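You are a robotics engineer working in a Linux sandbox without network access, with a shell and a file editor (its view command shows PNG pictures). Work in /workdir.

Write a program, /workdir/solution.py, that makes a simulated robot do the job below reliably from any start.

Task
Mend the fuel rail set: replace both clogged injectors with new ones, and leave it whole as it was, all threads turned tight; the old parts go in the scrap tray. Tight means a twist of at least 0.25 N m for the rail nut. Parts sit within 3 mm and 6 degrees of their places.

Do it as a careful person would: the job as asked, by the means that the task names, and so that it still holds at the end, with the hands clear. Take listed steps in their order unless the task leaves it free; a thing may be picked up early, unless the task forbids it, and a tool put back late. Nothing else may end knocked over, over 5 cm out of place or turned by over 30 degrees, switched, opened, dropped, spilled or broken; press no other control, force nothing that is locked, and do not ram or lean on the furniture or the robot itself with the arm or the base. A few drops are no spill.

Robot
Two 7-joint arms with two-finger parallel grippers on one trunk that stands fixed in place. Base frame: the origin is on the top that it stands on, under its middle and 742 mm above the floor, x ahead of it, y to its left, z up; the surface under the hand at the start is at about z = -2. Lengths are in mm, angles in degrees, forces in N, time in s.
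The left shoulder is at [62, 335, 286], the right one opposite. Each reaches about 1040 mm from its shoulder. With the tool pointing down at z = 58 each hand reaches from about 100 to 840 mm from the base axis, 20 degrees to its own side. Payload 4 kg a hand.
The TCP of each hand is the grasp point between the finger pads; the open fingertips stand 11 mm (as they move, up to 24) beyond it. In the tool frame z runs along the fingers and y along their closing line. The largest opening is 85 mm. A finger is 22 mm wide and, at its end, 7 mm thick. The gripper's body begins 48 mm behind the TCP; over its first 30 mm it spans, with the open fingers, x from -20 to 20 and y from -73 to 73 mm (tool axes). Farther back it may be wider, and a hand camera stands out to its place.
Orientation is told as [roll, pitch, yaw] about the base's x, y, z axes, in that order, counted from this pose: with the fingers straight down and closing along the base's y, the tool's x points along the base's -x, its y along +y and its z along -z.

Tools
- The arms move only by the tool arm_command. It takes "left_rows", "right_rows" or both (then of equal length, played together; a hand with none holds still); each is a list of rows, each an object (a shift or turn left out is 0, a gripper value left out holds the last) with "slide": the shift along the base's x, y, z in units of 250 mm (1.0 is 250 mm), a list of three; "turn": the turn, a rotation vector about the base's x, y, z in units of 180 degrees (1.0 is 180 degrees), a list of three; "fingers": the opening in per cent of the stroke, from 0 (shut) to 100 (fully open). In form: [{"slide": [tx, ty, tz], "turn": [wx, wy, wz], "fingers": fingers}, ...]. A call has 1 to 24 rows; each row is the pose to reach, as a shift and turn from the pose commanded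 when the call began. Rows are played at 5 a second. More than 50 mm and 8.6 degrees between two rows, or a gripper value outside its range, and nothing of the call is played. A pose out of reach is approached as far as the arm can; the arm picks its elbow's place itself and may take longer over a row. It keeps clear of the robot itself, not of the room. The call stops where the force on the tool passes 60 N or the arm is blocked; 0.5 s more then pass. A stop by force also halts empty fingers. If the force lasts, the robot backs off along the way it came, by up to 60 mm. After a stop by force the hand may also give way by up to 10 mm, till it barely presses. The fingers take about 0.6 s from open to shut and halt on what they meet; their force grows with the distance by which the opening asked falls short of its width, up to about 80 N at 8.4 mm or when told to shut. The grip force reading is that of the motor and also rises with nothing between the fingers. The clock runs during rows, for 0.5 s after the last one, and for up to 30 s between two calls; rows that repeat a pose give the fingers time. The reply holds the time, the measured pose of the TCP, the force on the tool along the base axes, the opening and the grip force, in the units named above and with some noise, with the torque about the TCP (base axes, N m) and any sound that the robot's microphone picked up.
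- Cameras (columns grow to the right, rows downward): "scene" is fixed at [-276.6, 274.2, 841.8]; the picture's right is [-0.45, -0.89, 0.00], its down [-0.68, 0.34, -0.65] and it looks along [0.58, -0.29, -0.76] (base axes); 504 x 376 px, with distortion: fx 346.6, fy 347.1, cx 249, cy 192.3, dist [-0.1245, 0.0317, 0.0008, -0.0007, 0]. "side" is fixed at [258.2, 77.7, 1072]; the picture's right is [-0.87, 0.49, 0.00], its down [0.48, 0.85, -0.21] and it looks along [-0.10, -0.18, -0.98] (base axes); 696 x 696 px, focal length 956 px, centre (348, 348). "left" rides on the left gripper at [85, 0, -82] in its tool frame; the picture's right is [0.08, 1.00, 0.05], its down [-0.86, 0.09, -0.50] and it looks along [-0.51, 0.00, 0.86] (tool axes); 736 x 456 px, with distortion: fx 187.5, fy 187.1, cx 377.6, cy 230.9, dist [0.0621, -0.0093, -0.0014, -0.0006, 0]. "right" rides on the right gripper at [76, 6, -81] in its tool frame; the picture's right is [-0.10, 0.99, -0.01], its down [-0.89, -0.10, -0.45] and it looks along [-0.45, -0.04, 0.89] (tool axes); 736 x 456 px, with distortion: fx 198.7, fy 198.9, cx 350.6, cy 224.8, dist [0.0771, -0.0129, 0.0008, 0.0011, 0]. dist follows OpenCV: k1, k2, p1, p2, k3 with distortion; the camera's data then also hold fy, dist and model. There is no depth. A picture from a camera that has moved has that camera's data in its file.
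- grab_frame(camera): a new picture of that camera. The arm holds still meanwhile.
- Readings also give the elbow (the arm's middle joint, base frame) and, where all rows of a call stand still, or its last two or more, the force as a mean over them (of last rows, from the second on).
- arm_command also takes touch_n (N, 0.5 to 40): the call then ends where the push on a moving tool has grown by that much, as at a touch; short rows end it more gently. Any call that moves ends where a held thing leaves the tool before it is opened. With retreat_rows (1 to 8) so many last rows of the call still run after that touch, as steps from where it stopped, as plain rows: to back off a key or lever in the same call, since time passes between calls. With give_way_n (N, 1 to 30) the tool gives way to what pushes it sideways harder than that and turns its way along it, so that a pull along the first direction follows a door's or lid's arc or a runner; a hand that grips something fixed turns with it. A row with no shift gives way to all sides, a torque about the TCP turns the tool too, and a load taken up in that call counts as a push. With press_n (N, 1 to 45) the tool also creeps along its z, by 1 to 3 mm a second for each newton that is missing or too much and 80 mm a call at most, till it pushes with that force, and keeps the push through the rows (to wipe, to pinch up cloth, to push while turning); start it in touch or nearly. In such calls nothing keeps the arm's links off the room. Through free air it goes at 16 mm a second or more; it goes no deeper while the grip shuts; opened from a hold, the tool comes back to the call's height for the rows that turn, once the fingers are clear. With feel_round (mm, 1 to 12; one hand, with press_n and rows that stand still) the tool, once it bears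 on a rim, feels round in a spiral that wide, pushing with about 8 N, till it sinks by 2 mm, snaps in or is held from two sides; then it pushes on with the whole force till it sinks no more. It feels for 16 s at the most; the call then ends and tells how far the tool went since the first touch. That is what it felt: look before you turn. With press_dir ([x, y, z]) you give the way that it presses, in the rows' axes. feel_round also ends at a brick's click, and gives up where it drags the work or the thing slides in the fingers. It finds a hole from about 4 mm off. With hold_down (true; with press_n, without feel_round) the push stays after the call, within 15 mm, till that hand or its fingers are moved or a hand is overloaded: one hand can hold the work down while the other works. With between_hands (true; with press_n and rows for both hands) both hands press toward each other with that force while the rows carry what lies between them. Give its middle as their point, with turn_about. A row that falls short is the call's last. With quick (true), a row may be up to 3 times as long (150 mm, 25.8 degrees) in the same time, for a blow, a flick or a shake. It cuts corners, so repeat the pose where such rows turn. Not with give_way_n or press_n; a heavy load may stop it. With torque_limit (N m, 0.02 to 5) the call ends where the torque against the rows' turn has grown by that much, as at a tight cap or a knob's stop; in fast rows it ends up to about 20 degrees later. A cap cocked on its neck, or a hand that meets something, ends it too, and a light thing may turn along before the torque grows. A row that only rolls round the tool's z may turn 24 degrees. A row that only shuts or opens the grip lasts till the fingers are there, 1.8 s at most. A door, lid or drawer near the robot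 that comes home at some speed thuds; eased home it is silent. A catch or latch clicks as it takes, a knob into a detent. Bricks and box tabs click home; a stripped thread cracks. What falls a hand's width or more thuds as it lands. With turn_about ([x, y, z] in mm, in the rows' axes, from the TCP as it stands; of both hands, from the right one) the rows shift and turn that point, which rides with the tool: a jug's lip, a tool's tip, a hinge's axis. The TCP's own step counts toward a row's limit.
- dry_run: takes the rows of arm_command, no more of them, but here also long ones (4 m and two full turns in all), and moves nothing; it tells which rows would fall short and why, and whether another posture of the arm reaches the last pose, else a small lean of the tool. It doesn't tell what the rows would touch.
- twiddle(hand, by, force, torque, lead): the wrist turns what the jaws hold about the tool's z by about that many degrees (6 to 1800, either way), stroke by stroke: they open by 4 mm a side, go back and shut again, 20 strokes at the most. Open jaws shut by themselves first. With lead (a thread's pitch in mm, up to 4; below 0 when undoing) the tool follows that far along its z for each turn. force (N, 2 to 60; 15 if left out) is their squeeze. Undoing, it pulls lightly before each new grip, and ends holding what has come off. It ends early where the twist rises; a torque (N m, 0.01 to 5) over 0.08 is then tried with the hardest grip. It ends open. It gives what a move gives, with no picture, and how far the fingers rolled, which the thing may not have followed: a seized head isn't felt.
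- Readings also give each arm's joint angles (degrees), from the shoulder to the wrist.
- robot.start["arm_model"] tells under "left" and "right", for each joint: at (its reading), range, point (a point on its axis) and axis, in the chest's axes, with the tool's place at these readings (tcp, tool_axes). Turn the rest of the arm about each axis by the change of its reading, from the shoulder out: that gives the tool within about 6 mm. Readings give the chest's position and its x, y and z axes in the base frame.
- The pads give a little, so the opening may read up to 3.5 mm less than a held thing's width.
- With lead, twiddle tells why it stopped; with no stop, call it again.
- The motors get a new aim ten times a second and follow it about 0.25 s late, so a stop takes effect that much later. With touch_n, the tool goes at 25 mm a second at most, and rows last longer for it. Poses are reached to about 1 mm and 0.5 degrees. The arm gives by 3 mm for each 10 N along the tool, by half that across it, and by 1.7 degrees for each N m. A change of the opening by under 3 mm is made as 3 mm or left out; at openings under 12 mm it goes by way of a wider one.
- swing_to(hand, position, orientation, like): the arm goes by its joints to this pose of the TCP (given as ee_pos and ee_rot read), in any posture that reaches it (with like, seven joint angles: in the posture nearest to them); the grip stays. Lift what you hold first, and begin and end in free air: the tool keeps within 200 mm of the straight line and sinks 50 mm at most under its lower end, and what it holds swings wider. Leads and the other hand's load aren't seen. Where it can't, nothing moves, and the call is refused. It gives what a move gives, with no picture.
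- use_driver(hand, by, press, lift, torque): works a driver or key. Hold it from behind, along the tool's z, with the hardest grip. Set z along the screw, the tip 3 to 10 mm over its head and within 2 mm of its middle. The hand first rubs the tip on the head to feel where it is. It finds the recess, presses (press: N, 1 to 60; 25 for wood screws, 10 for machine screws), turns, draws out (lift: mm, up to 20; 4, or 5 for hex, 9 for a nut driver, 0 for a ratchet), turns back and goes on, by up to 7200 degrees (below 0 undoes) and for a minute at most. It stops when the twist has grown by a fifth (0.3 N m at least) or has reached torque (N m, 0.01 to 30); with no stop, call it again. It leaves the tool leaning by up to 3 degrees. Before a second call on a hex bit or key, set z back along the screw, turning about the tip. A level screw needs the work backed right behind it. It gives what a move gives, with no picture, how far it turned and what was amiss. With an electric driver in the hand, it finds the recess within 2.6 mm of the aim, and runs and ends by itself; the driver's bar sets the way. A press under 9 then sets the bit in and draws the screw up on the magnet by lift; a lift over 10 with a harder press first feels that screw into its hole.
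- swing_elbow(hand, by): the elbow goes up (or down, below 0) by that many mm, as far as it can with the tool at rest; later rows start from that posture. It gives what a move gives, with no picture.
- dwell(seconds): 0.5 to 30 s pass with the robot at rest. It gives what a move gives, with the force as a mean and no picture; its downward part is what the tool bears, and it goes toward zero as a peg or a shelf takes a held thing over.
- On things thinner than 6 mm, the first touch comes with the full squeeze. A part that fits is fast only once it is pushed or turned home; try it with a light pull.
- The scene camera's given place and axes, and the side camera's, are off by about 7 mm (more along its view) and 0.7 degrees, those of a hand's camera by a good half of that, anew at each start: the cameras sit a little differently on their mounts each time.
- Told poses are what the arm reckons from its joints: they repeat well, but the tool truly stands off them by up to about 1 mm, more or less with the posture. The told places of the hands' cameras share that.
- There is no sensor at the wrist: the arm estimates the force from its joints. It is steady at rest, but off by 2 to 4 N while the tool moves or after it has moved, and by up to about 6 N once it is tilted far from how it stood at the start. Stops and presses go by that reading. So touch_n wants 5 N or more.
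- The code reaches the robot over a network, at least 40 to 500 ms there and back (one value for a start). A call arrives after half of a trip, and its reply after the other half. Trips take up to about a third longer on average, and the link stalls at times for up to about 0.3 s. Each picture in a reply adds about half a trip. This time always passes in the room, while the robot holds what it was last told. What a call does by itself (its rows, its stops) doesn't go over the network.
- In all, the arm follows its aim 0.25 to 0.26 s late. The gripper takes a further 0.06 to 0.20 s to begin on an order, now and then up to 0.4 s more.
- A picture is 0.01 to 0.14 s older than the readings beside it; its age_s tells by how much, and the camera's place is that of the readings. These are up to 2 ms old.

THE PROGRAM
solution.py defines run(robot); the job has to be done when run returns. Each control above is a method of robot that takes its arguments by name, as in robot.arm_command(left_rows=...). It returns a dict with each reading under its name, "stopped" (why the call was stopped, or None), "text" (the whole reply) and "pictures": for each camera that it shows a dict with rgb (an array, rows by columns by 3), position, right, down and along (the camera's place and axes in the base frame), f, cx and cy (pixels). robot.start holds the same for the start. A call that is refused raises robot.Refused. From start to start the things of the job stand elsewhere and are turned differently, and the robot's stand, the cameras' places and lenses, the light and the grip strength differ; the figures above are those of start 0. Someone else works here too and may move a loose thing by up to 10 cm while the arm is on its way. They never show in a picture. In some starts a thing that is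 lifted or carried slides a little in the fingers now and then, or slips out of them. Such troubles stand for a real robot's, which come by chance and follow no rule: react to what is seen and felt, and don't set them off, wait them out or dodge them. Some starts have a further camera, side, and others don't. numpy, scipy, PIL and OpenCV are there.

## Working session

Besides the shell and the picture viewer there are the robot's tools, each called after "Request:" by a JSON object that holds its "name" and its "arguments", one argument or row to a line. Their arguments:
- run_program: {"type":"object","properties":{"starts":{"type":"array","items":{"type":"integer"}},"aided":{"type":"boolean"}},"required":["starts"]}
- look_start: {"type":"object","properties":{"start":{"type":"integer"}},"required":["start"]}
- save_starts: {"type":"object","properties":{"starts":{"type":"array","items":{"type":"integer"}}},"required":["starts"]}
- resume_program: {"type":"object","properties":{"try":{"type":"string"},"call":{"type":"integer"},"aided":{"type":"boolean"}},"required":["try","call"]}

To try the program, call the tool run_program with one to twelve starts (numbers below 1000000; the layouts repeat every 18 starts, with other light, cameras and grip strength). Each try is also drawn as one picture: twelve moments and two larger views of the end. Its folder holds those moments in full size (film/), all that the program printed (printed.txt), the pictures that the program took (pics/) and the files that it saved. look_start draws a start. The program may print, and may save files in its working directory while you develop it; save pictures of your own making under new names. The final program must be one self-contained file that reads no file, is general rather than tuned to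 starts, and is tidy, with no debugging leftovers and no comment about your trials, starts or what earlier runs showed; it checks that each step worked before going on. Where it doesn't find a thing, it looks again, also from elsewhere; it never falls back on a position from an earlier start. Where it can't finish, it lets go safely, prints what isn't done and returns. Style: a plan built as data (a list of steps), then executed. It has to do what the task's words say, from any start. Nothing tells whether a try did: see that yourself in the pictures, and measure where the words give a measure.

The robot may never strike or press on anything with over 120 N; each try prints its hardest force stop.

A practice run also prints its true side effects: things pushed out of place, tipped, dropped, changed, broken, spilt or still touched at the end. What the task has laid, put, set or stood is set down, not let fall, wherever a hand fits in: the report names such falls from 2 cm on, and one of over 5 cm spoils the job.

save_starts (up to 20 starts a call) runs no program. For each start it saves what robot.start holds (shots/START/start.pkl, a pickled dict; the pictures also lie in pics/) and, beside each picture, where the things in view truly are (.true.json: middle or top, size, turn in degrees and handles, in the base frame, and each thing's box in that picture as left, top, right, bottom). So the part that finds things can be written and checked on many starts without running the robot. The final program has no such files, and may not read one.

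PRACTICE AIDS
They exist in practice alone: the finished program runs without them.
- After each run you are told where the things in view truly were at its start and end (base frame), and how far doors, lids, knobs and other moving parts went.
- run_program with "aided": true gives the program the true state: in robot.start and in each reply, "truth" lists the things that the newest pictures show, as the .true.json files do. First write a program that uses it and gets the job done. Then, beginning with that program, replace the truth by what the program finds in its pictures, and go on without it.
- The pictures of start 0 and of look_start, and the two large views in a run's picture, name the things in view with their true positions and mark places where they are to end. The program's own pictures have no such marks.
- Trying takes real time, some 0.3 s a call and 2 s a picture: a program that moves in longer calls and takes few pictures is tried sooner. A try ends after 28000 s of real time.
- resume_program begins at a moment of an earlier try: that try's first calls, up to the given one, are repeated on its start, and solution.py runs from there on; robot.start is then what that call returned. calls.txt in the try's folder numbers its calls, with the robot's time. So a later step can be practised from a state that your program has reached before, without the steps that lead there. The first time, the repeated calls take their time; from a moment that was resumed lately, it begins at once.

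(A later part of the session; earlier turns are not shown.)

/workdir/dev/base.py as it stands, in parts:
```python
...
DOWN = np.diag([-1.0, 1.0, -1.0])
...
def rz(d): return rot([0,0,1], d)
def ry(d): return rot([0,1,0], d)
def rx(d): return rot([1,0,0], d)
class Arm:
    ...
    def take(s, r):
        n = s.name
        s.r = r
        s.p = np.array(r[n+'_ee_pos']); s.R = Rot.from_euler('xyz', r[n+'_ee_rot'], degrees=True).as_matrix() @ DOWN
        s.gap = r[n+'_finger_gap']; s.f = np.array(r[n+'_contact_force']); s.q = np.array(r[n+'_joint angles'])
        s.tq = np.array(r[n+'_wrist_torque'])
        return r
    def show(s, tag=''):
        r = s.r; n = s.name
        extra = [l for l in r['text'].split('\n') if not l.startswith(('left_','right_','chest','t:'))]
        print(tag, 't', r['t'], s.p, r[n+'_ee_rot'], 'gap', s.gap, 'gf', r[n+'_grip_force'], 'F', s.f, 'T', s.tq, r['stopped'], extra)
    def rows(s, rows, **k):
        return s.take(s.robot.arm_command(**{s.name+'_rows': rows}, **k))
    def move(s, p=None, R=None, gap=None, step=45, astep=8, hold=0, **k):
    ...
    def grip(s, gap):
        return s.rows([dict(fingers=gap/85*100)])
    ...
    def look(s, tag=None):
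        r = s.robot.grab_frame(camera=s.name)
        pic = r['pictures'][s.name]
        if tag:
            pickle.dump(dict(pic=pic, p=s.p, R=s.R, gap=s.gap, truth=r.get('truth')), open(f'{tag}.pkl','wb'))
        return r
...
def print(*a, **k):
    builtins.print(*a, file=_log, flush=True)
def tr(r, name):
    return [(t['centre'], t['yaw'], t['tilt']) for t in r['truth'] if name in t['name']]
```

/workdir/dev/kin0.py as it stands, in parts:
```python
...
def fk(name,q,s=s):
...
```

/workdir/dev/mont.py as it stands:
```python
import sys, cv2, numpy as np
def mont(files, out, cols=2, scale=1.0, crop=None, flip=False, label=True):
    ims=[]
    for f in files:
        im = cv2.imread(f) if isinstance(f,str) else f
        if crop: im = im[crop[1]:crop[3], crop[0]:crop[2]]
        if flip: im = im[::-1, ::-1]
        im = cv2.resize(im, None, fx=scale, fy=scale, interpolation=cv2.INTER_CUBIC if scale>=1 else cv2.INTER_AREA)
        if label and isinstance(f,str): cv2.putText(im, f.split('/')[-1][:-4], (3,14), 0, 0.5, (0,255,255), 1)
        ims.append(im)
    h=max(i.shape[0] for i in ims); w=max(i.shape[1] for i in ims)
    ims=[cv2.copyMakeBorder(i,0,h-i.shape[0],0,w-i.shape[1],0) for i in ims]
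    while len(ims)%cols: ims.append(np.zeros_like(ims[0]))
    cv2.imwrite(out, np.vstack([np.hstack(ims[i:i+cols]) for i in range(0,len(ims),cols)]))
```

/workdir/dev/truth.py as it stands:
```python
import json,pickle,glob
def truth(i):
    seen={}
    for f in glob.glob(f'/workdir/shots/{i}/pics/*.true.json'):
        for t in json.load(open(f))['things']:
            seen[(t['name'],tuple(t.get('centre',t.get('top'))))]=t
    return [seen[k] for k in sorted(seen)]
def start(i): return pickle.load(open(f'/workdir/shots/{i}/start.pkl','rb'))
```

```bash
cd /workdir; cat $(ls -d runs/* | tail -1)/log.txt | sed 's/\["[a-z]* joints allow a turn about the tool.s z of.*//'
```

```text
a t 1.8 [209.9 124.8 230.1] [0.1, 0.2, -0.1] gap 40.3 gf 0.0 F [0.1 0.9 0.8] T [-0.2   0.04 -0.1 ] None 
[ 29.5  -1.  -23.4 123.   -0.5  58.1 127.5]
r t 4.1 [ 465.8 -400.   352.1] [-0.1, 0.0, 120.1] gap 85.3 gf 0.1 F [-2.   1.9 -0.6] T [-0.39 -0.17 -0.01] None 
[-20.8  14.3 -14.4  82.1   3.5  83.9 -53.4]
a t 6.5 [ 260.2 -172.8  229.9] [-0.2, 0.3, 120.0] gap 39.5 gf 0.1 F [-0.1 -0.5 -0.3] T [ 0.18  0.06 -0.13] None 
[  2.4  -1.  -34.8 122.9  -0.3  57.7 -97. ]
[ 29.6  -1.1 -23.4 123.   -0.5  57.9 130. ]
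[   2.1   -1.   -34.9  122.9   -0.3   57.7 -130. ]
L t 16.5 [210.2 125.  153.6] [0.3, 0.1, -102.3] gap 23.7 gf 80.1 F [ 0.   6.1 -5.5] T [-0.17 -0.11 -0.17] None 
R t 16.5 [ 262.2 -172.6  152.2] [0.1, -0.3, -12.6] gap 23.7 gf 79.9 F [ 1.9  0.6 -9.1] T [ 0.47 -0.07 -0.08] None 
[121.1  39.6 102.7 134.6 -43.9  63.4 -69.4] [ -20.1   53.5 -102.   131.4   55.    74.6   57. ]
Lo t 18.5 [210.1 125.  153.5] [0.4, 0.1, -101.9] gap 34.1 gf 0.1 F [-1.2  0.8  1.3] T [-0.25 -0.16 -0.08] None 
Ro t 18.5 [ 262.2 -172.6  152.2] [0.2, -0.3, -12.5] gap 34.3 gf 0.0 F [-1.8  0.4 -0.1] T [ 0.12 -0.11 -0.08] None 
L t 28.5 [210.2 124.2 155.8] [0.2, 0.0, -102.7] gap 23.1 gf 79.5 F [-0.4  8.1 -1.6] T [-0.15 -0.03 -0.03] None 
R t 28.5 [ 261.8 -173.   155.9] [0.1, -0.3, -13.2] gap 23.7 gf 80.2 F [ 4.2  0.7 -1.1] T [ 0.12 -0.38  0.04] None 
[122.8  31.   96.7 134.3 -37.9  56.  -78.9] [-22.6  46.2 -97.4 131.   51.2  67.4  63.3]
Lo t 30.1 [210.2 124.2 155.8] [0.2, 0.0, -102.7] gap 34.1 gf 0.0 F [ 0.2  0.8 -0.2] T [-0.18  0.   -0.04] None 
Ro t 30.1 [ 261.8 -173.1  155.8] [0.2, -0.3, -13.2] gap 34.3 gf 0.1 F [-1.1  1.3 -1.1] T [-0.08 -0.13  0.07] None 
L t 40.3 [209.8 123.7 155.1] [0.1, 0.1, -102.3] gap 23.7 gf 79.3 F [ 4.8  8.  -9.7] T [-0.25  0.14 -0.17] None 
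R t 40.3 [ 262.3 -172.9  154.4] [0.1, -0.3, -13.2] gap 23.1 gf 79.7 F [ 6.6 -1.  -7.3] T [ 0.55 -0.53 -0.05] None 
[122.2  21.8  87.7 134.2 -29.4  48.7 -92.1] [-22.2  47.1 -97.6 131.1  51.9  68.1  62.5]
Lo t 41.7 [209.8 123.6 155.1] [0.1, 0.1, -102.2] gap 34.3 gf 0.0 F [ 0.9  1.1 -0.1] T [-0.19  0.14 -0.12] None 
Ro t 41.7 [ 262.3 -173.   154.3] [0.2, -0.3, -13.2] gap 34.1 gf 0.1 F [-1.3  0.9 -1.2] T [-0.01 -0.1  -0.02] None 
L t 52.3 [209.9 124.2 158.1] [0.1, 0.3, -102.8] gap 23.7 gf 79.7 F [ 2.5  5.3 -0.1] T [ 0.23 -0.13 -0.04] None 
R t 52.3 [ 262.7 -173.2  157.2] [0.2, -0.7, -13.4] gap 23.7 gf 80.7 F [12.9  0.6 -1.1] T [ 0.06 -0.44  0.01] None 
[ 106.9    9.2   60.2  133.5  -11.4   42.6 -115.8] [-22.4  47.1 -98.5 131.   51.8  68.8  61.9]
Lo t 53.9 [209.9 124.2 158. ] [0.1, 0.3, -102.8] gap 34.1 gf 0.0 F [ 0.2 -1.2  0.3] T [ 0.13  0.03 -0.04] None 
Ro t 53.9 [ 262.7 -173.1  157.2] [0.1, -0.7, -13.4] gap 34.1 gf 0.0 F [-0.9 -0.2 -0.5] T [ 0.09 -0.01  0.03] None 
L t 64.3 [209.8 124.  157.2] [-0.1, 0.3, -102.8] gap 23.1 gf 79.5 F [ 2.1  6.3 -2.9] T [-0.15  0.04 -0.05] None 
R t 64.3 [ 261.9 -173.   156.1] [0.3, -0.9, -13.4] gap 23.7 gf 80.1 F [16.7  2.4 -7.6] T [-0.2  -0.39 -0.01] None 
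[  80.4    6.7   29.4  132.9   -4.7   41.5 -124.8] [-22.   47.7 -99.  131.5  52.5  69.1  60.6]
Lo t 65.7 [209.8 124.  157.1] [-0.1, 0.2, -102.8] gap 34.1 gf 0.1 F [ 0.5 -0.5  0.6] T [-0.02  0.08 -0.04] None 
Ro t 65.7 [ 261.9 -172.9  156. ] [0.3, -0.9, -13.4] gap 34.3 gf 0.1 F [-1.   1.2  0. ] T [-0.21 -0.03  0.02] None 
L t 75.9 [209.7 123.7 159.6] [0.0, 0.4, -102.3] gap 23.7 gf 79.5 F [ 1.8  6.6 -0.7] T [ 0.08 -0.07 -0.1 ] None 
R t 75.9 [ 261.5 -172.9  159.3] [0.3, -1.1, -13.2] gap 23.7 gf 79.6 F [15.7  0.  -0.5] T [ 0.13 -0.52 -0.14] None 
[  72.4    6.2   19.9  132.4   -2.6   42.  -128.3] [ -22.1   47.8 -100.   131.2   52.2   70.1   60.7]
Lo t 77.1 [209.5 119.1 160.5] [-0.1, 0.0, -102.3] gap 34.3 gf 0.1 F [-0.3 -1.6 -0.3] T [ 0.18  0.06 -0.06] None 
Ro t 77.1 [ 255.1 -173.   158.4] [0.1, 0.0, -13.2] gap 34.1 gf 0.2 F [-0.2 -0.7 -0.5] T [ 0.06  0.13 -0.03] None 
L t 87.4 [209.5 123.9 161.2] [0.1, -0.1, -102.5] gap 23.7 gf 79.8 F [-0.2 -0.2  0.2] T [-0.08  0.06 -0.13] None 
R t 87.4 [ 262.5 -173.1  157.5] [0.1, -0.4, -12.9] gap 23.1 gf 79.9 F [ 2.9  1.7 -9.9] T [-0.24 -0.04 -0.1 ] None 
[  66.6    5.7   14.   132.5   -2.1   41.8 -128.6] [-22.9  45.7 -97.4 130.9  50.8  67.3  64.3]
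Lo t 89.3 [209.5 124.  161.1] [0.1, -0.1, -102.7] gap 34.3 gf 0.0 F [ 0.3 -0.5  0.9] T [-0.05  0.12 -0.1 ] None 
Ro t 89.3 [ 262.6 -173.   157.5] [0.2, -0.3, -12.6] gap 34.1 gf 0.1 F [-1.6  1.7 -0.8] T [-0.18 -0.01 -0.09] None 
L t 99.8 [210.3 123.7 162.4] [0.2, 0.1, -102.5] gap 23.1 gf 79.2 F [-0.7  0.9 -0.7] T [-0.27  0.02 -0.1 ] None 
R t 99.8 [ 262.1 -173.1  161.9] [0.0, -0.4, -13.0] gap 23.7 gf 80.1 F [ 3.7  0.7 -2.1] T [-0.19 -0.23 -0.04] None 
[  64.2    5.7   11.3  132.1   -1.4   42.3 -129.4] [-23.7  43.8 -96.9 130.3  49.   66.3  66.3]
L t 101.3 [209.9 124.4 184.6] [0.2, 0.0, -102.6] gap 23.1 gf 80.1 F [ 0.7 -0.5 -1. ] T [ 0.01 -0.04 -0.09] None 
R t 102.5 [ 258.6 -173.4  182.4] [-0.1, 0.1, -13.1] gap 23.7 gf 80.0 F [-1.4  0.1 -1.7] T [ 0.   -0.05 -0.11] None 
[([210.0, 124.0, 165.0], -149.0, 0), ([256.0, -173.0, 160.0], 109.0, 0)]
[ 16.6  28.3   9.9 144.2 -31.5   9.  113.2]
down t 111.3 [300.2 289.9  25. ] [-0.1, 0.1, 90.1] gap 23.1 gf 79.7 F [1.  0.  2.7] T [-0.1   0.19  0.01] stopped in row 7 (left hand): the force on the tool changed by as much as was asked; the commanded pose now lies on the row's line, as far along as the tool got 
[-33.6  53.8 -59.9 117.6  64.5  51.   25.2]
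down t 120.4 [ 440.6 -299.5   27.9] [0.1, -0.2, -90.0] gap 23.7 gf 80.0 F [-2.8  0.3  0.5] T [-0.07 -0.32 -0.04] stopped in row 6 (right hand): the force on the tool changed by as much as was asked; the commanded pose now lies on the row's line, as far along as the tool got 
[([301.0, 290.0, 5.0], 44.0, 0), ([439.0, -298.0, 5.0], 32.0, 0)]
h t 127.4 [ 261.5 -173.3  179.8] [-0.1, -0.3, 0.1] gap 45.2 gf 0.2 F [-1.1 -0.5 -0.9] T [ 0.18 -0.03 -0.09] None 
[ -24.7   45.4 -101.9  128.4   47.6   71.4   78.8]
h t 130.5 [234.8 -24.5 190.5] [0.1, 0.3, -80.2] gap 50.4 gf 0.1 F [-0.3  0.4 -1.1] T [-0.01 -0.01  0.05] None 
[ 12.5  28.4 -66.  112.4  30.6  58.8   7.2]
```

```bash
cd /workdir; cat > dev/view.py <<'EOF'
import pickle, numpy as np, cv2, json
from mont import mont
def load(f):
    if f.endswith('.pkl'): return pickle.load(open(f,'rb'))['pic']
    d = {k:(np.array(v) if isinstance(v,list) else v) for k,v in json.load(open(f[:-4]+'.json')).items()}
    d['rgb'] = cv2.imread(f)[...,::-1]
    return d
def proj(pic, X):
    X = np.asarray(X,float)
    c = (X - pic['position']) @ np.array([pic['right'],pic['down'],pic['along']]).T
    x = c[...,0]/c[...,2]; y = c[...,1]/c[...,2]
    k1,k2,p1,p2,k3 = pic.get('dist',np.zeros(5))
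    r = x*x+y*y; g = 1+k1*r+k2*r*r
    return np.stack([pic['cx']+pic['f']*(x*g+2*p1*x*y+p2*(r+2*x*x)), pic['cy']+pic.get('fy',pic['f'])*(y*g+p1*(r+2*y*y)+2*p2*x*y)],-1)
def zoom(pic, at, size=80, px=480, up=(0,0,1), lines=(), ticks=True):
    "virtual view centred on the point at; size mm across; lines: lists of 3d points"
    if isinstance(pic,str): pic = load(pic)
    at = np.asarray(at,float); v = at-pic['position']; D=np.linalg.norm(v); v/=D
    r = np.cross(v,up); r/=np.linalg.norm(r); d = np.cross(v,r)
    g = (np.arange(px)-px/2+.5)/px*size
    X = at+g[None,:,None]*r+g[:,None,None]*d
    uv = proj(pic,X).astype(np.float32)
    im = cv2.remap(np.ascontiguousarray(pic['rgb'][...,::-1]), uv[...,0], uv[...,1], cv2.INTER_CUBIC)
    for l in lines:
        c = (np.asarray(l,float)-pic['position'])@np.array([r,d,v]).T
        p = (c[:,:2]/c[:,2:]*D/size*px+px/2-.5)
        cv2.polylines(im,[(p*16).astype(np.int32)],False,(0,0,255),1,cv2.LINE_AA,4)
    if ticks:
        for t in np.arange(-100,101,10):
            k=int(px/2+t/size*px); cv2.line(im,(k,0),(k,6),(0,255,255),1); cv2.line(im,(0,k),(6,k),(0,255,255),1)
    return im
def ring(c, r, axis=(0,0,1), n=40):
    a=np.asarray(axis,float); a/=np.linalg.norm(a); u=np.cross(a,[0.3,0.5,0.81]); u/=np.linalg.norm(u); v=np.cross(a,u)
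    t=np.linspace(0,2*np.pi,n)[:,None]; return np.asarray(c)+r*(np.cos(t)*u+np.sin(t)*v)
EOF
cd dev; python3 -c "
from view import *
d='../runs/006_start0/'; e='../runs/002_start0/'
mont([zoom(d+'b_l.pkl',[210,124,147],70,400),zoom(d+'b_r.pkl',[261,-173,147],70,400),zoom(d+'d_r.pkl',[261,-173,130],70,400),zoom(d+'e_r.pkl',[235,-24,120],90,400),zoom(e+'g.pkl',[279,148,8],80,400),zoom(e+'i.pkl',[33,201,8],80,400)],'../v/a.jpg',3)
"
cat > e5.py <<'EOF'
def run(robot):
    L = Arm(robot,'left'); Rr = Arm(robot,'right')
    Rr.move([235.5, -24.5, 132], step=20); Rr.show('at'); Rr.look('a')
    Rr.grip(0); Rr.show('grip'); Rr.look('b')
    for i in range(8):
        Rr.rows([dict(slide=[0,0,2.5/250])]); Rr.show('pull')
    r = Rr.look('c'); print(tr(r,'rail'), tr(r,'inj'))
    Rr.rows([dict(slide=[0,0,15/250])]); Rr.look('d')
    Rr.rows([dict(slide=[0,0,40/250])]); Rr.look('e')
    Rr.move([330,-460,200], rz(-170)@DOWN); Rr.show('over'); print(Rr.q)
    Rr.move([330,-460,48]); Rr.show('over'); print(Rr.q)
    Rr.move([330,-460,30], step=2, touch_n=6); Rr.show('down'); Rr.look('f')
    Rr.grip(50); Rr.move([330,-460,100]); r = Rr.look('g'); print(tr(r,'rail'))
    Rr.move([330,-400,220]); 
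    Rr.move([248,-127,200], rz(-80)@DOWN); Rr.show('over'); print(Rr.q); Rr.look('h')
    Rr.move([248,-127,125]); Rr.look('i')
    Rr.move([248,-127,130], rz(10)@DOWN); Rr.show('over'); print(Rr.q); Rr.look('j')
    Rr.move([248,-127,97], gap=40); Rr.show('at'); Rr.look('k')
    Rr.grip(0); Rr.show('grip'); Rr.look('l')
    for i in range(8):
        Rr.rows([dict(slide=[0,0,2/250])]); Rr.show('pull')
    r = Rr.look('m'); print(tr(r,'inj'))
    Rr.rows([dict(slide=[0,0,25/250])]); Rr.look('n')
    L.move([215,-30,260], rz(10)@DOWN) if False else None
    Rr.move([292,-315,200]); Rr.look('o')
    Rr.move([292,-315,68]); Rr.move([292,-315,50], step=2, touch_n=6); Rr.show('down')
    Rr.grip(45); Rr.move([292,-315,130]); r = Rr.look('p'); print(tr(r,'clog'))
    Rr.move([270,-250,220]); Rr.move([248,-127,200]); Rr.move([248,-127,100]); Rr.look('q')
    Rr.move([248,-127,200])
EOF
cd ..; cat dev/base.py dev/e5.py > solution.py
```

```text
(no output)
```

View /workdir/v/a.jpg

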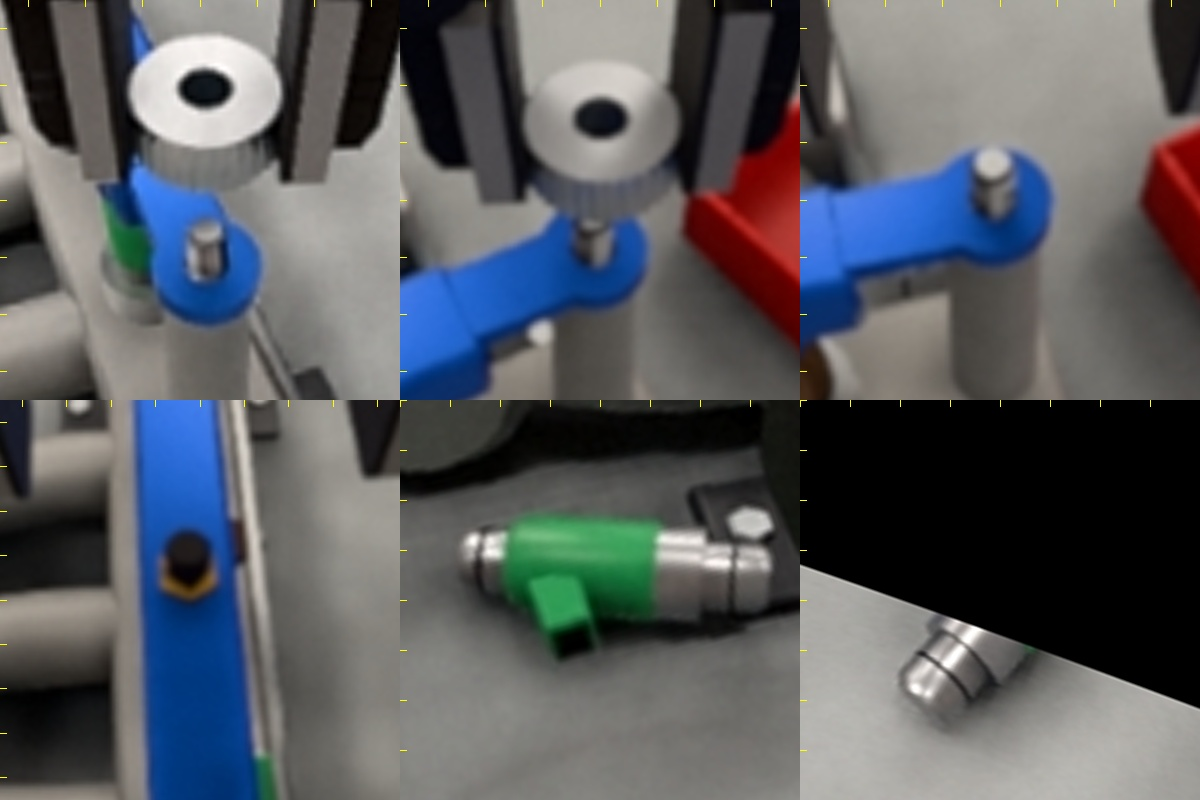

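Request:
{"name": "resume_program", "arguments": {
  "try": "006_start0",
  "call": 59,
  "aided": true
}}

```text
start 0: the program ran to its end; ended at 183 s after 58 calls; force stops 0; side effects: none; picture: runs/007_start0/film.png
truly, at the start (base frame, mm): fuel rail middle [235.0, -24.0, 115.0], turned -80.0 degrees; port injector middle [214.0, 76.0, 72.0], turned -80.0 degrees; port injector middle [225.0, 9.0, 72.0], turned -80.0 degrees; port injector middle [279.0, 148.0, 8.0], turned 57.0 degrees; port injector middle [33.0, 201.0, 8.0], turned 75.0 degrees; rail nut middle [210.0, 124.0, 133.0], turned -71.0 degrees; rail nut middle [261.0, -173.0, 132.0], turned -149.0 degrees; clogged injector middle [236.0, -59.0, 72.0], turned -80.0 degrees; clogged injector middle [248.0, -127.0, 72.0], turned -80.0 degrees; scrap tray inside top [292.0, -315.0, 2.0], turned 113.0 degrees; leaflet middle [484.0, 116.0, 128.0], turned -84.0 degrees; scrap tray middle [292.0, -315.0, 16.0], turned -67.0 degrees
truly, at the end (base frame, mm): fuel rail middle [331.0, -459.0, 20.0], turned -170.0 degrees; port injector middle [214.0, 76.0, 72.0], turned -80.0 degrees; port injector middle [225.0, 9.0, 72.0], turned -80.0 degrees; port injector middle [279.0, 148.0, 8.0], turned 59.0 degrees; port injector middle [33.0, 201.0, 8.0], turned 75.0 degrees; rail nut middle [301.0, 290.0, 5.0], turned 44.0 degrees; rail nut middle [439.0, -298.0, 5.0], turned 32.0 degrees; clogged injector middle [236.0, -59.0, 72.0], turned -80.0 degrees; clogged injector middle [296.0, -365.0, 11.0], turned -54.0 degrees; scrap tray inside top [292.0, -315.0, 2.0], turned 113.0 degrees; scrap tray middle [292.0, -315.0, 16.0], turned -67.0 degrees; leaflet middle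 [484.0, 116.0, 128.0], turned -84.0 degrees
```

```bash
cd /workdir; cat $(ls -d runs/* | tail -1)/log.txt | sed 's/\["[a-z]* joints allow a turn about the tool.s z of.*//'
```

```text
at t 131.9 [235.5 -24.4 131.5] [0.1, 0.3, -80.1] gap 50.4 gf 0.0 F [-1.8  0.9 -0.3] T [-0.04 -0.11  0.05] None 
grip t 133.5 [235.6 -24.5 131.9] [0.1, 0.3, -80.1] gap 21.3 gf 79.8 F [-1.5  0.5 -0.3] T [-0.06 -0.17  0.05] None 
pull t 134.5 [235.6 -24.7 133.1] [0.1, 0.3, -80.1] gap 21.3 gf 79.9 F [-1.1  1.6 -2.7] T [-0.17 -0.1   0.05] None 
pull t 135.3 [235.7 -24.5 136.1] [0.1, 0.3, -80.1] gap 21.3 gf 79.7 F [-0.8  1.4 -3.4] T [-0.15 -0.04  0.  ] None 
pull t 136.1 [235.8 -24.4 138.8] [0.1, 0.3, -80.1] gap 20.8 gf 79.2 F [-1.   1.7 -3.7] T [-0.2  -0.04  0.  ] None 
pull t 136.9 [235.6 -24.7 141. ] [0.1, 0.3, -80.1] gap 20.8 gf 79.6 F [-0.4  1.9 -4.6] T [-0.18  0.04  0.02] None 
pull t 137.7 [235.8 -24.8 144.1] [0.1, 0.3, -80.1] gap 20.8 gf 80.2 F [-1.2  1.1 -4.9] T [-0.04 -0.05 -0.01] None 
pull t 138.6 [235.7 -25.  146.4] [0.2, 0.3, -80.1] gap 20.8 gf 79.8 F [-0.3  1.7 -3.3] T [-0.14  0.07 -0.06] None 
pull t 139.4 [235.9 -24.9 149.4] [0.2, 0.3, -80.1] gap 20.8 gf 79.2 F [-0.3  1.  -4.2] T [-0.07  0.11 -0.04] None 
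pull t 140.2 [236.  -24.7 151.8] [0.1, 0.3, -80.1] gap 20.8 gf 79.9 F [-0.9  0.8 -4. ] T [-0.03  0.07  0.01] None 
[([235.0, -25.0, 135.0], -80.0, 0), ([301.0, 290.0, 5.0], 44.0, 0), ([439.0, -298.0, 5.0], 32.0, 0)] [([214.0, 76.0, 72.0], -80.0, 0), ([225.0, 9.0, 72.0], -80.0, 0), ([279.0, 148.0, 8.0], 59.0, 94), ([33.0, 201.0, 8.0], 75.0, 90), ([236.0, -59.0, 72.0], -80.0, 0), ([248.0, -127.0, 72.0], -80.0, 0)]
over t 145.3 [ 329.9 -460.6  199.3] [0.2, -0.3, -170.0] gap 20.8 gf 79.5 F [-1.2  2.1 -2.1] T [-0.26 -0.12 -0.04] None 
[-67.8  12.2 -48.7 119.7  11.8  52.9  22.5]
over t 146.7 [ 330.5 -458.6   48.4] [0.0, -0.2, -170.0] gap 20.8 gf 80.2 F [-1.4  0.4 -2.1] T [-0.11 -0.25 -0.05] None 
[-45.7  31.7 -26.7 132.3  37.   23.3  -2.3]
down t 149.2 [ 330.4 -459.8   36.9] [0.0, 0.4, -170.1] gap 20.8 gf 80.1 F [-1.5 -0.2 -2.5] T [ 0.07 -0.18 -0.12] stopped in row 9 (right hand): the force on the tool changed by as much as was asked; the commanded pose now lies on the row's line, as far along as the tool got 
[([331.0, -459.0, 20.0], -170.0, 0), ([301.0, 290.0, 5.0], 44.0, 0), ([439.0, -298.0, 5.0], 32.0, 0)]
over t 156.1 [ 248.3 -126.8  199.3] [-0.2, -0.4, -79.8] gap 49.9 gf 0.1 F [-0.5 -0.6 -0.9] T [ 0.13 -0.11 -0.02] None 
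[-13.7  16.  -72.3 122.6  19.   54.5  30.8]
over t 160.4 [ 247.7 -127.6  129.5] [0.2, 0.2, 10.3] gap 49.9 gf 0.0 F [-1.6  1.3  0.5] T [-0.23 -0.32  0.03] None 
[ -8.9  40.9 -82.7 130.2  50.9  56.3  84.6]
at t 161.9 [ 249.  -124.6  110.7] [-2.5, -0.5, 10.3] gap 40.8 gf 6.1 F [ 1.1  0.9 36. ] T [-1.65 -0.48  0.03] None 
grip t 163.4 [ 247.5 -126.5  100.6] [-0.7, 0.0, 9.9] gap 19.2 gf 79.8 F [-4.5  0.4 10.9] T [1.01 0.11 0.03] None 
pull t 164.4 [ 248.3 -126.5  100.7] [-0.2, 0.2, 10.3] gap 19.2 gf 79.5 F [-2.7 -1.8  8.7] T [-0.1  -0.22 -0.07] None 
pull t 165.2 [ 248.4 -126.3  100.8] [0.1, 0.3, 10.2] gap 19.2 gf 79.6 F [-0.3  0.9  0. ] T [-0.01  0.02 -0.03] None 
pull t 166.0 [ 248.6 -126.5  102.7] [0.3, 0.2, 10.1] gap 19.2 gf 79.7 F [-0.6 -0.1 -1.1] T [ 0.07  0.03 -0.08] None 
pull t 166.8 [ 248.5 -126.5  105.2] [0.3, 0.2, 10.1] gap 19.2 gf 79.9 F [-2.   1.4 -1. ] T [-0.11 -0.21 -0.07] None 
pull t 167.6 [ 248.6 -126.4  107.1] [0.3, 0.2, 10.2] gap 19.2 gf 80.3 F [ 0.   0.7 -1.1] T [-0.02  0.07 -0.05] None 
pull t 168.4 [ 248.4 -126.3  109.1] [0.3, 0.2, 10.2] gap 19.2 gf 79.7 F [-0.8  0.8 -1. ] T [-0.02 -0.01 -0.04] None 
pull t 169.2 [ 248.7 -126.6  111.2] [0.3, 0.2, 10.1] gap 19.2 gf 79.5 F [-0.5  0.7 -1.8] T [ 0.04  0.   -0.05] None 
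pull t 170.0 [ 248.5 -126.7  113.3] [0.2, 0.2, 10.1] gap 19.2 gf 79.7 F [-0.8  0.7 -0.7] T [-0.02 -0.05 -0.07] None 
[([214.0, 76.0, 72.0], -80.0, 0), ([225.0, 9.0, 72.0], -80.0, 0), ([279.0, 148.0, 8.0], 59.0, 94), ([33.0, 201.0, 8.0], 75.0, 90), ([236.0, -59.0, 72.0], -80.0, 0), ([248.0, -127.0, 84.0], -80.0, 2)]
down t 175.8 [ 292.7 -314.4   63.4] [0.2, 0.1, 10.1] gap 19.5 gf 79.5 F [-1.   0.4 -0.2] T [ 0.03 -0.1  -0.04] stopped in row 5 (right hand): the force on the tool changed by as much as was asked; the commanded pose now lies on the row's line, as far along as the tool got 
[([236.0, -59.0, 72.0], -80.0, 0), ([296.0, -365.0, 11.0], -54.0, 90)]
```

```bash
cd /workdir/dev; python3 -c "
from view import *
d='../runs/007_start0/'
mont([zoom(d+'j.pkl',[248,-127,80],90,400),zoom(d+'k.pkl',[250,-140,110],130,400),zoom(d+'l.pkl',[250,-140,110],130,400),zoom(d+'n.pkl',[248,-127,90],120,400),zoom(d+'q.pkl',[248,-127,55],60,400),zoom(d+'d.pkl',[235,-24,130],300,400),zoom(d+'g.pkl',[331,-459,20],300,400),zoom(d+'p.pkl',[296,-365,11],90,400)],'../v/a.jpg',4)
"
```

```text
(no output)
```

View /workdir/v/a.jpg

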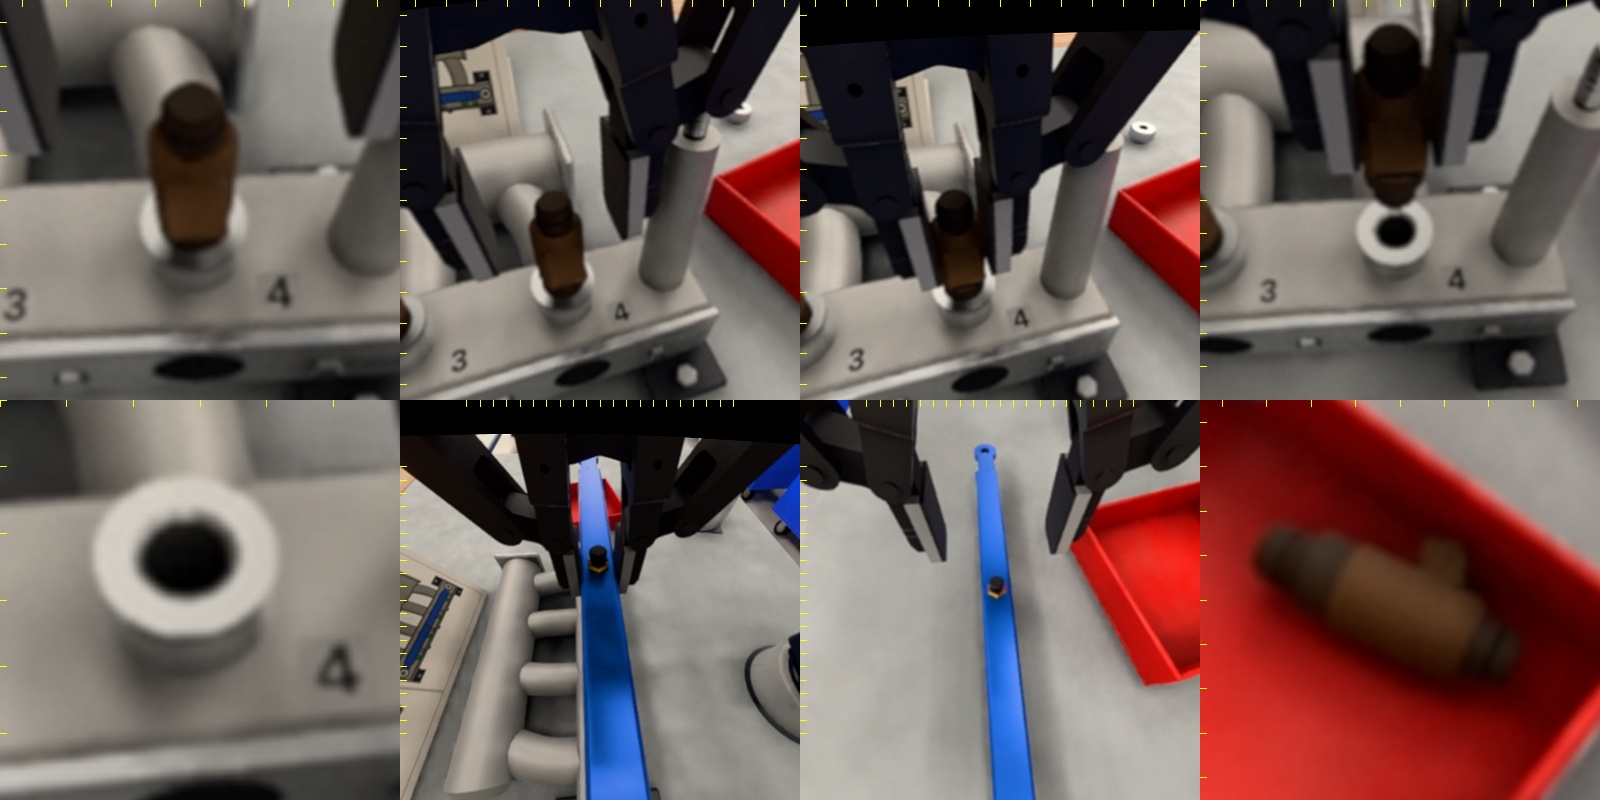

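```bash
cd /workdir
cd dev; cat >> view.py <<'EOF'
def ortho(pic, c, z, size=100, px=400):
    if isinstance(pic,str): pic = load(pic)
    g = (np.arange(px)-px/2+.5)/px*size
    X = np.stack(np.broadcast_arrays(c[0]-g[:,None], c[1]-g[None,:], z),-1)
    uv = proj(pic,X).astype(np.float32)
    uv[((X-pic['position'])@pic['along'])/np.linalg.norm(X-pic['position'],axis=-1)<0.42]=-1
    im = cv2.remap(np.ascontiguousarray(pic['rgb'][...,::-1]), uv[...,0], uv[...,1], cv2.INTER_CUBIC)
    return im
EOF
python3 -c "
from view import *
e='../runs/002_start0/'
mont([ortho(e+'g.pkl',[279,148],8),ortho(e+'f.pkl',[279,148],8),ortho(e+'pics/000_side.png',[33,201],8)],'../v/a.jpg',3)
"; tail -3 ../runs/007_start0/calls.txt
```

```text
115 182.0 s arm_command
116 182.2 s grab_frame
117 183.2 s arm_command
```

View /workdir/v/a.jpg

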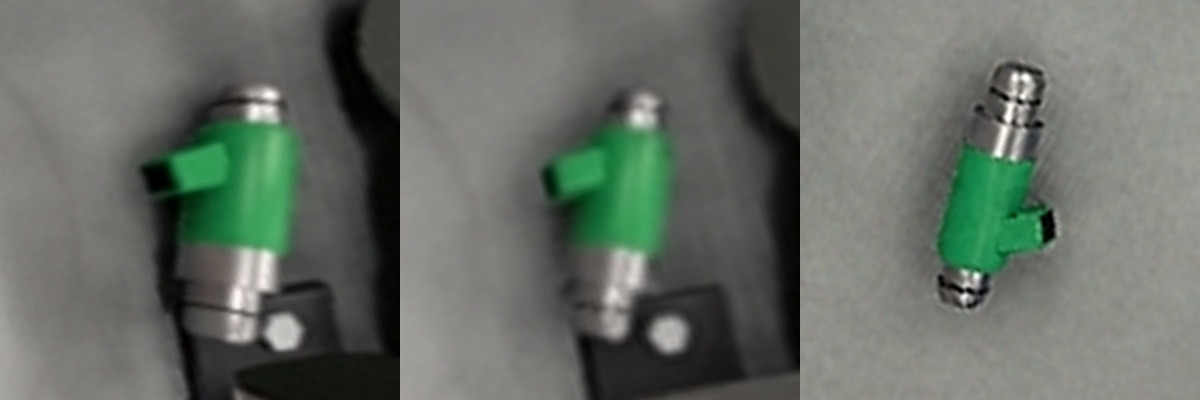

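```bash
cd /workdir/dev; cat >> base.py <<'EOF'
def ik(name, p, R, branch=1):
    s = 1 if name=='left' else -1
    W = np.asarray(p,float) - 309.5*R[:,2] - [60, 330*s, 285.6]
    az = np.degrees(np.arctan2(W[1],W[0])); d = np.linalg.norm(W); a,b = 420.8,314.4
    q4 = np.arccos(np.clip((d*d-a*a-b*b)/(2*a*b),-1,1))
    q2 = np.arctan2(np.hypot(W[0],W[1]),W[2]) - np.arctan2(b*np.sin(q4), a+b*np.cos(q4))
    M = (rz(az)@ry(np.degrees(q2+q4))).T @ R @ rz(180)
    q6 = branch*np.arccos(M[2,2]); q5 = np.arctan2(branch*M[1,2], branch*M[0,2]); q7 = np.arctan2(branch*M[2,1], -branch*M[2,0])
    return np.r_[-s*az, np.degrees([q2,0,q4,s*q5,q6,s*q7])]
def frame(z, x):
    z=np.asarray(z,float); z=z/np.linalg.norm(z); x=np.asarray(x,float); x=x-z*(x@z); x/=np.linalg.norm(x)
    return np.c_[x,np.cross(z,x),z]
EOF
python3 -c "
from base import *
from builtins import print
import os; os.chdir('..')
from kin0 import fk
for H in ([300,0,280],[350,0,330]):
 for tA in (30,45,60):
  zA=rx(-tA)@[0,0,-1]; n=rx(90-tA)@[0,0,-1]
  for nm,p,R in (('left',H,frame(zA,-n)),('left',H,frame(zA,n)),('right',H,frame(n,zA)),('right',H,frame(n,-zA))):
    print(H,tA,nm,ik(nm,p,R).round(),ik(nm,p,R,-1).round()[4:], fk(nm,ik(nm,p,R))[2].round(), abs(fk(nm,ik(nm,p,R))[3]-R).max().round(3))
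"; rm log.txt
```

```text
Traceback (most recent call last):
  File "<string>", line 5, in <module>
    from kin0 import fk
ModuleNotFoundError: No module named 'kin0'
```

```bash
cd /workdir; PYTHONPATH=dev python3 -c "
from base import *
from builtins import print
from kin0 import fk
for H in ([300,0,280],):
 for tA in (30,45,60):
  zA=rx(-tA)@[0,0,-1]; n=rx(90-tA)@[0,0,-1]
  for nm,p,R in (('left',H,frame(zA,-n)),('left',H,frame(zA,n)),('right',H,frame(n,zA)),('right',H,frame(n,-zA))):
    print(tA,nm,ik(nm,p,R).round(),ik(nm,p,R,-1).round()[4:], fk(nm,ik(nm,p,R))[2].round(), abs(fk(nm,ik(nm,p,R))[3]-R).max().round(3))
"; rm log.txt
```

```text
Traceback (most recent call last):
  File "<string>", line 2, in <module>
    from base import *
  File "/workdir/dev/base.py", line 1, in <module>
    import numpy as np, cv2, time, pickle
ModuleNotFoundError: No module named 'cv2'
rm: cannot remove 'log.txt': No such file or directory
```

```bash
cd /workdir; echo $PYTHONPATH; python3 -c "
import sys; sys.path.insert(0,'dev')
from base import *
from builtins import print
from kin0 import fk
for H in ([300,0,280],):
 for tA in (30,45,60):
  zA=rx(-tA)@[0,0,-1]; n=rx(90-tA)@[0,0,-1]
  for nm,p,R in (('left',H,frame(zA,-n)),('left',H,frame(zA,n)),('right',H,frame(n,zA)),('right',H,frame(n,-zA))):
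    print(tA,nm,ik(nm,p,R).round(),ik(nm,p,R,-1).round()[4:], fk(nm,ik(nm,p,R))[2].round(), abs(fk(nm,ik(nm,p,R))[3]-R).max().round(3))
"; rm log.txt
```

```text
30 left [ 36.   3.   0. 117. -34.  46.  75.] [ 146.  -46. -105.] [299.  -1. 280.] 0.0
30 left [  36.    3.    0.  117.  -34.   46. -105.] [146. -46.  75.] [299.  -1. 280.] 0.0
30 right [ 14.  11.   0. 137. -84.  57. -38.] [ 96. -57. 142.] [300.   1. 280.] 0.0
30 right [ 14.  11.   0. 137. -84.  57. 142.] [ 96. -57. -38.] [300.   1. 280.] 0.0
45 left [ 25.   4.   0. 127. -62.  46. 109.] [118. -46. -71.] [300.  -1. 280.] 0.0
45 left [ 25.   4.   0. 127. -62.  46. -71.] [118. -46. 109.] [300.  -1. 280.] 0.0
45 right [ 25.   4.   0. 127. -62.  46. -71.] [118. -46. 109.] [300.   1. 280.] 0.0
45 right [ 25.   4.   0. 127. -62.  46. 109.] [118. -46. -71.] [300.   1. 280.] 0.0
60 left [ 14.  11.   0. 137. -84.  57. 142.] [ 96. -57. -38.] [300.  -1. 280.] 0.0
60 left [ 14.  11.   0. 137. -84.  57. -38.] [ 96. -57. 142.] [300.  -1. 280.] 0.0
60 right [  36.    3.    0.  117.  -34.   46. -105.] [146. -46.  75.] [299.   1. 280.] 0.0
60 right [ 36.   3.   0. 117. -34.  46.  75.] [ 146.  -46. -105.] [299.   1. 280.] 0.0
```

```bash
cd /workdir; cat > dev/e6.py <<'EOF'
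def run(robot):
    L = Arm(robot,'left'); Rr = Arm(robot,'right')
    H = np.array([300,0,280.]); zA=rx(-45)@[0,0,-1]; n=rx(45)@[0,0,-1]
    print(Rr.q); Rr.take(robot.swing_elbow(hand='right', by=400)); Rr.show('elbow'); print(Rr.q)
    RB = frame(n,zA); pB = H-48*n
    Rr.move(pB-100*n, RB, gap=85); Rr.show('B'); print(Rr.q, ik('right',Rr.p,Rr.R))
    L.move([270,144.5,230], rz(172)@DOWN, gap=85); L.show('over'); print(L.q, ik('left',L.p,L.R)); L.look('a')
    L.move([270,144.5,90], gap=32); L.look('b')
    L.move([270,144.5,50]); L.look('c')
    L.move([270,144.5,26], step=5, touch_n=8); L.show('at'); print(L.q, ik('left',L.p,L.R)); L.look('d')
    L.grip(0); L.show('grip'); L.look('e')
    L.move([270,144.5,260]); L.look('f')
    L.move(H-17.5*zA, frame(zA,-n)); L.show('A'); print(L.q, ik('left',L.p,L.R)); L.look('g'); r=Rr.look('h'); print(tr(r,'port'))
    rows=[dict(slide=list(n*k*20/250)) for k in range(1,8)]
    print(robot.dry_run(right_rows=rows))
    Rr.move(pB-50*n, gap=40); Rr.show('B50'); Rr.look('i')
    Rr.move(pB-20*n); Rr.show('B20'); Rr.look('j'); L.look('k')
    Rr.move(pB, step=10); Rr.show('B0'); Rr.look('l'); L.look('m')
    Rr.grip(0); Rr.show('grip'); L.take(Rr.r); L.show('A'); Rr.look('n'); L.look('o')
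    L.grip(40); L.show('open'); L.move(L.p-40*zA); L.show('back'); Rr.look('p'); r=L.look('q'); print(tr(r,'port'))
    L.move(L.p-40*zA, gap=85)
EOF
cat dev/base.py dev/e6.py > solution.py
```

```text
(no output)
```

Request:
{"name": "resume_program", "arguments": {
  "try": "007_start0",
  "call": 117,
  "aided": true
}}

```text
start 0: the program ran to its end; ended at 212 s after 34 calls; force stops 0; side effects: none; picture: runs/008_start0/film.png
truly, at the start (base frame, mm): fuel rail middle [235.0, -24.0, 115.0], turned -80.0 degrees; port injector middle [214.0, 76.0, 72.0], turned -80.0 degrees; port injector middle [225.0, 9.0, 72.0], turned -80.0 degrees; port injector middle [279.0, 148.0, 8.0], turned 57.0 degrees; port injector middle [33.0, 201.0, 8.0], turned 75.0 degrees; rail nut middle [210.0, 124.0, 133.0], turned -71.0 degrees; rail nut middle [261.0, -173.0, 132.0], turned -149.0 degrees; clogged injector middle [236.0, -59.0, 72.0], turned -80.0 degrees; clogged injector middle [248.0, -127.0, 72.0], turned -80.0 degrees; scrap tray inside top [292.0, -315.0, 2.0], turned 113.0 degrees; leaflet middle [484.0, 116.0, 128.0], turned -84.0 degrees; scrap tray middle [292.0, -315.0, 16.0], turned -67.0 degrees
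truly, at the end (base frame, mm): fuel rail middle [331.0, -459.0, 20.0], turned -170.0 degrees; port injector middle [214.0, 76.0, 72.0], turned -80.0 degrees; port injector middle [225.0, 9.0, 72.0], turned -80.0 degrees; port injector middle [277.0, 147.0, 8.0], turned 61.0 degrees; port injector middle [33.0, 201.0, 8.0], turned 75.0 degrees; rail nut middle [301.0, 290.0, 5.0], turned 44.0 degrees; rail nut middle [439.0, -298.0, 5.0], turned 32.0 degrees; clogged injector middle [236.0, -59.0, 72.0], turned -80.0 degrees; clogged injector middle [296.0, -365.0, 11.0], turned -54.0 degrees; scrap tray inside top [292.0, -315.0, 2.0], turned 113.0 degrees; leaflet middle [484.0, 116.0, 128.0], turned -84.0 degrees; scrap tray middle [292.0, -315.0, 16.0], turned -67.0 degrees
```

```bash
cd /workdir; cat $(ls -d runs/* | tail -1)/log.txt | sed 's/\["[a-z]* joints allow a turn about the tool.s z of.*//' | cut -c1-900
```

```text
[-17.3  33.4 -90.9 124.7  38.5  61.8  96.1]
elbow t 185.2 [ 246.5 -129.1  187.3] [0.1, 0.2, 10.2] gap 45.2 gf 0.1 F [-0.6  1.  -1. ] T [-0.08  0.01 -0.03] None ['right hand out of reach, approached as far as the arm can: row 1']
[ -9.7  14.2 -65.6 124.7  16.5  50.6 124.3]
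B t 188.6 [ 301.  -104.5  384.6] [0.3, -45.0, 89.8] gap 85.3 gf 0.0 F [-1.2  0.7  0. ] T [-0.05 -0.04 -0.12] None 
[ -39.5   68.3 -140.5  115.2   49.2   74.9  171.8] [  1.57  -7.7    0.   116.09 -46.72  76.18 -77.98]
over t 191.4 [269.8 144.7 229.4] [-0.4, -0.2, 171.9] gap 84.8 gf 0.0 F [ 0.7 -0.5  0.1] T [ 0.03  0.14 -0.09] None 
[ 46.1   2.    4.9 120.2   0.   58.1 -33.2] [ 41.7    2.15   0.   119.98   0.26  58.26 -33.74]
at t 195.9 [270.2 143.8  35.1] [0.2, 0.1, 171.9] gap 32.0 gf 0.3 F [1.  0.5 3.5] T [-0.15  0.16 -0.06] stopped in row 5 (left hand): the force on the tool changed by as much as was asked; the commanded pose now lies on the row's line, as far along as the tool got 
[ 42.5  29.8   1.8 137.3  -4.5  12.8 -28.4] [ 41.41  29.76   0.   137.21  -0.51  12.84 -32.82]
grip t 197.5 [272.3 142.5  41.9] [0.4, 0.3, 171.8] gap 0.0 gf 69.8 F [ 0.8  0.7 18. ] T [-0.24  0.18 -0.12] None 
A t 202.2 [300.6  11.5 293.4] [-0.2, 44.9, 89.9] gap 0.0 gf 59.7 F [-1.  -0.4 -1.7] T [-0.38  0.12 -0.04] None 
[ 33.    1.4  11.  126.8 -59.4  49.8 107.6] [ 22.63   1.66   0.   126.35 -59.09  49.32 106.92]
[([214.0, 76.0, 72.0], -80.0, 0), ([225.0, 9.0, 72.0], -80.0, 0), ([277.0, 147.0, 8.0], 61.0, 94), ([33.0, 201.0, 8.0], 75.0, 90)]
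{'stopped': None, 'text': 'every row is in reach', 'every row is in reach': '', 'truth': [{'name': 'fuel rail', 'centre': [331.0, -459.0, 20.0], 'size': [323.0, 21.0, 44.0], 'yaw': -170.0, 'tilt': 0, 'foot_top_z': [-2.0, 42.0]}, {'name': 'port injector', 'centre': [214.0, 76.0, 72.0], 'size': [19.0, 29.0, 61.0], 'yaw': -80.0, 'tilt': 0, 'foot_top_z': [41.0, 102.0]}, {'name': 'port injector', 'centre': [225.0, 9.0, 72.0], 'size': [19.0, 29.0, 61.0], 'yaw': -80.0, 'tilt': 0, 'foot_top_z': [41.0, 102.0]}, {'name': 'port injector', 'centre': [277.0, 147.0, 8.0], 'size': [19.0, 29.0, 61.0], 'yaw': 61.0, 'tilt': 94, 'foot_top_z': [-6.0, 22.0]}, {'name': 'port injector', 'centre': [33.0, 201.0, 8.0], 'size': [19.0, 29.0, 61.0], 'yaw': 75.0, 'tilt': 90, 'foot_top_z': [-4.0, 20.0]}, {'name': 'rail nut', 'centre': [301.0, 290.0, 5.0], 'size': [24.0, 24.0, 14.0], 'yaw': 44.0, 'tilt': 0, 'foot_top_z
B50 t 204.2 [299.6 -69.4 349.9] [0.5, -44.9, 89.7] gap 40.3 gf 0.1 F [0.6 0.2 2.4] T [-0.3   0.05  0.04] None 
B20 t 205.2 [300.  -48.  327.6] [0.6, -44.9, 89.7] gap 40.3 gf 0.0 F [-1.6 -0.1  0.9] T [-0.18 -0.17 -0.1 ] None 
B0 t 206.6 [300.5 -34.3 313.4] [0.5, -44.9, 89.7] gap 40.3 gf 0.1 F [-0.4  0.   1.3] T [-0.27 -0.01 -0.06] None 
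grip t 208.2 [300.3 -34.4 313.5] [0.5, -45.0, 89.7] gap 0.0 gf 55.0 F [-0.1  0.   1.2] T [-0.25  0.03 -0.03] None 
A t 208.2 [300.3  12.  293.1] [-0.1, 45.0, 90.0] gap 0.0 gf 59.6 F [-0.8 -1.6 -2.3] T [-0.31  0.19 -0.07] None 
open t 209.7 [300.3  12.  293.1] [-0.1, 45.0, 90.0] gap 40.0 gf 0.1 F [-0.8 -1.7 -2.3] T [-0.31  0.17 -0.07] None 
back t 210.7 [300.2  41.2 321.3] [-0.2, 45.1, 90.0] gap 40.0 gf 0.1 F [ 0.1 -0.2 -1.4] T [-0.32  0.2  -0.16] None 
[([214.0, 76.0, 72.0], -80.0, 0), ([225.0, 9.0, 72.0], -80.0, 0), ([277.0, 147.0, 8.0], 61.0, 94), ([33.0, 201.0, 8.0], 75.0, 90)]
```

```bash
cd /workdir/dev; python3 -c "
from view import *
d='../runs/008_start0/'
mont([zoom(d+'c.pkl',[275,144,15],90,400),zoom(d+'d.pkl',[275,144,15],90,400),zoom(d+'e.pkl',[275,144,15],90,400),zoom(d+'m.pkl',[300,-10,290],200,400)],'../v/a.jpg',4)
"
```

```text
(no output)
```

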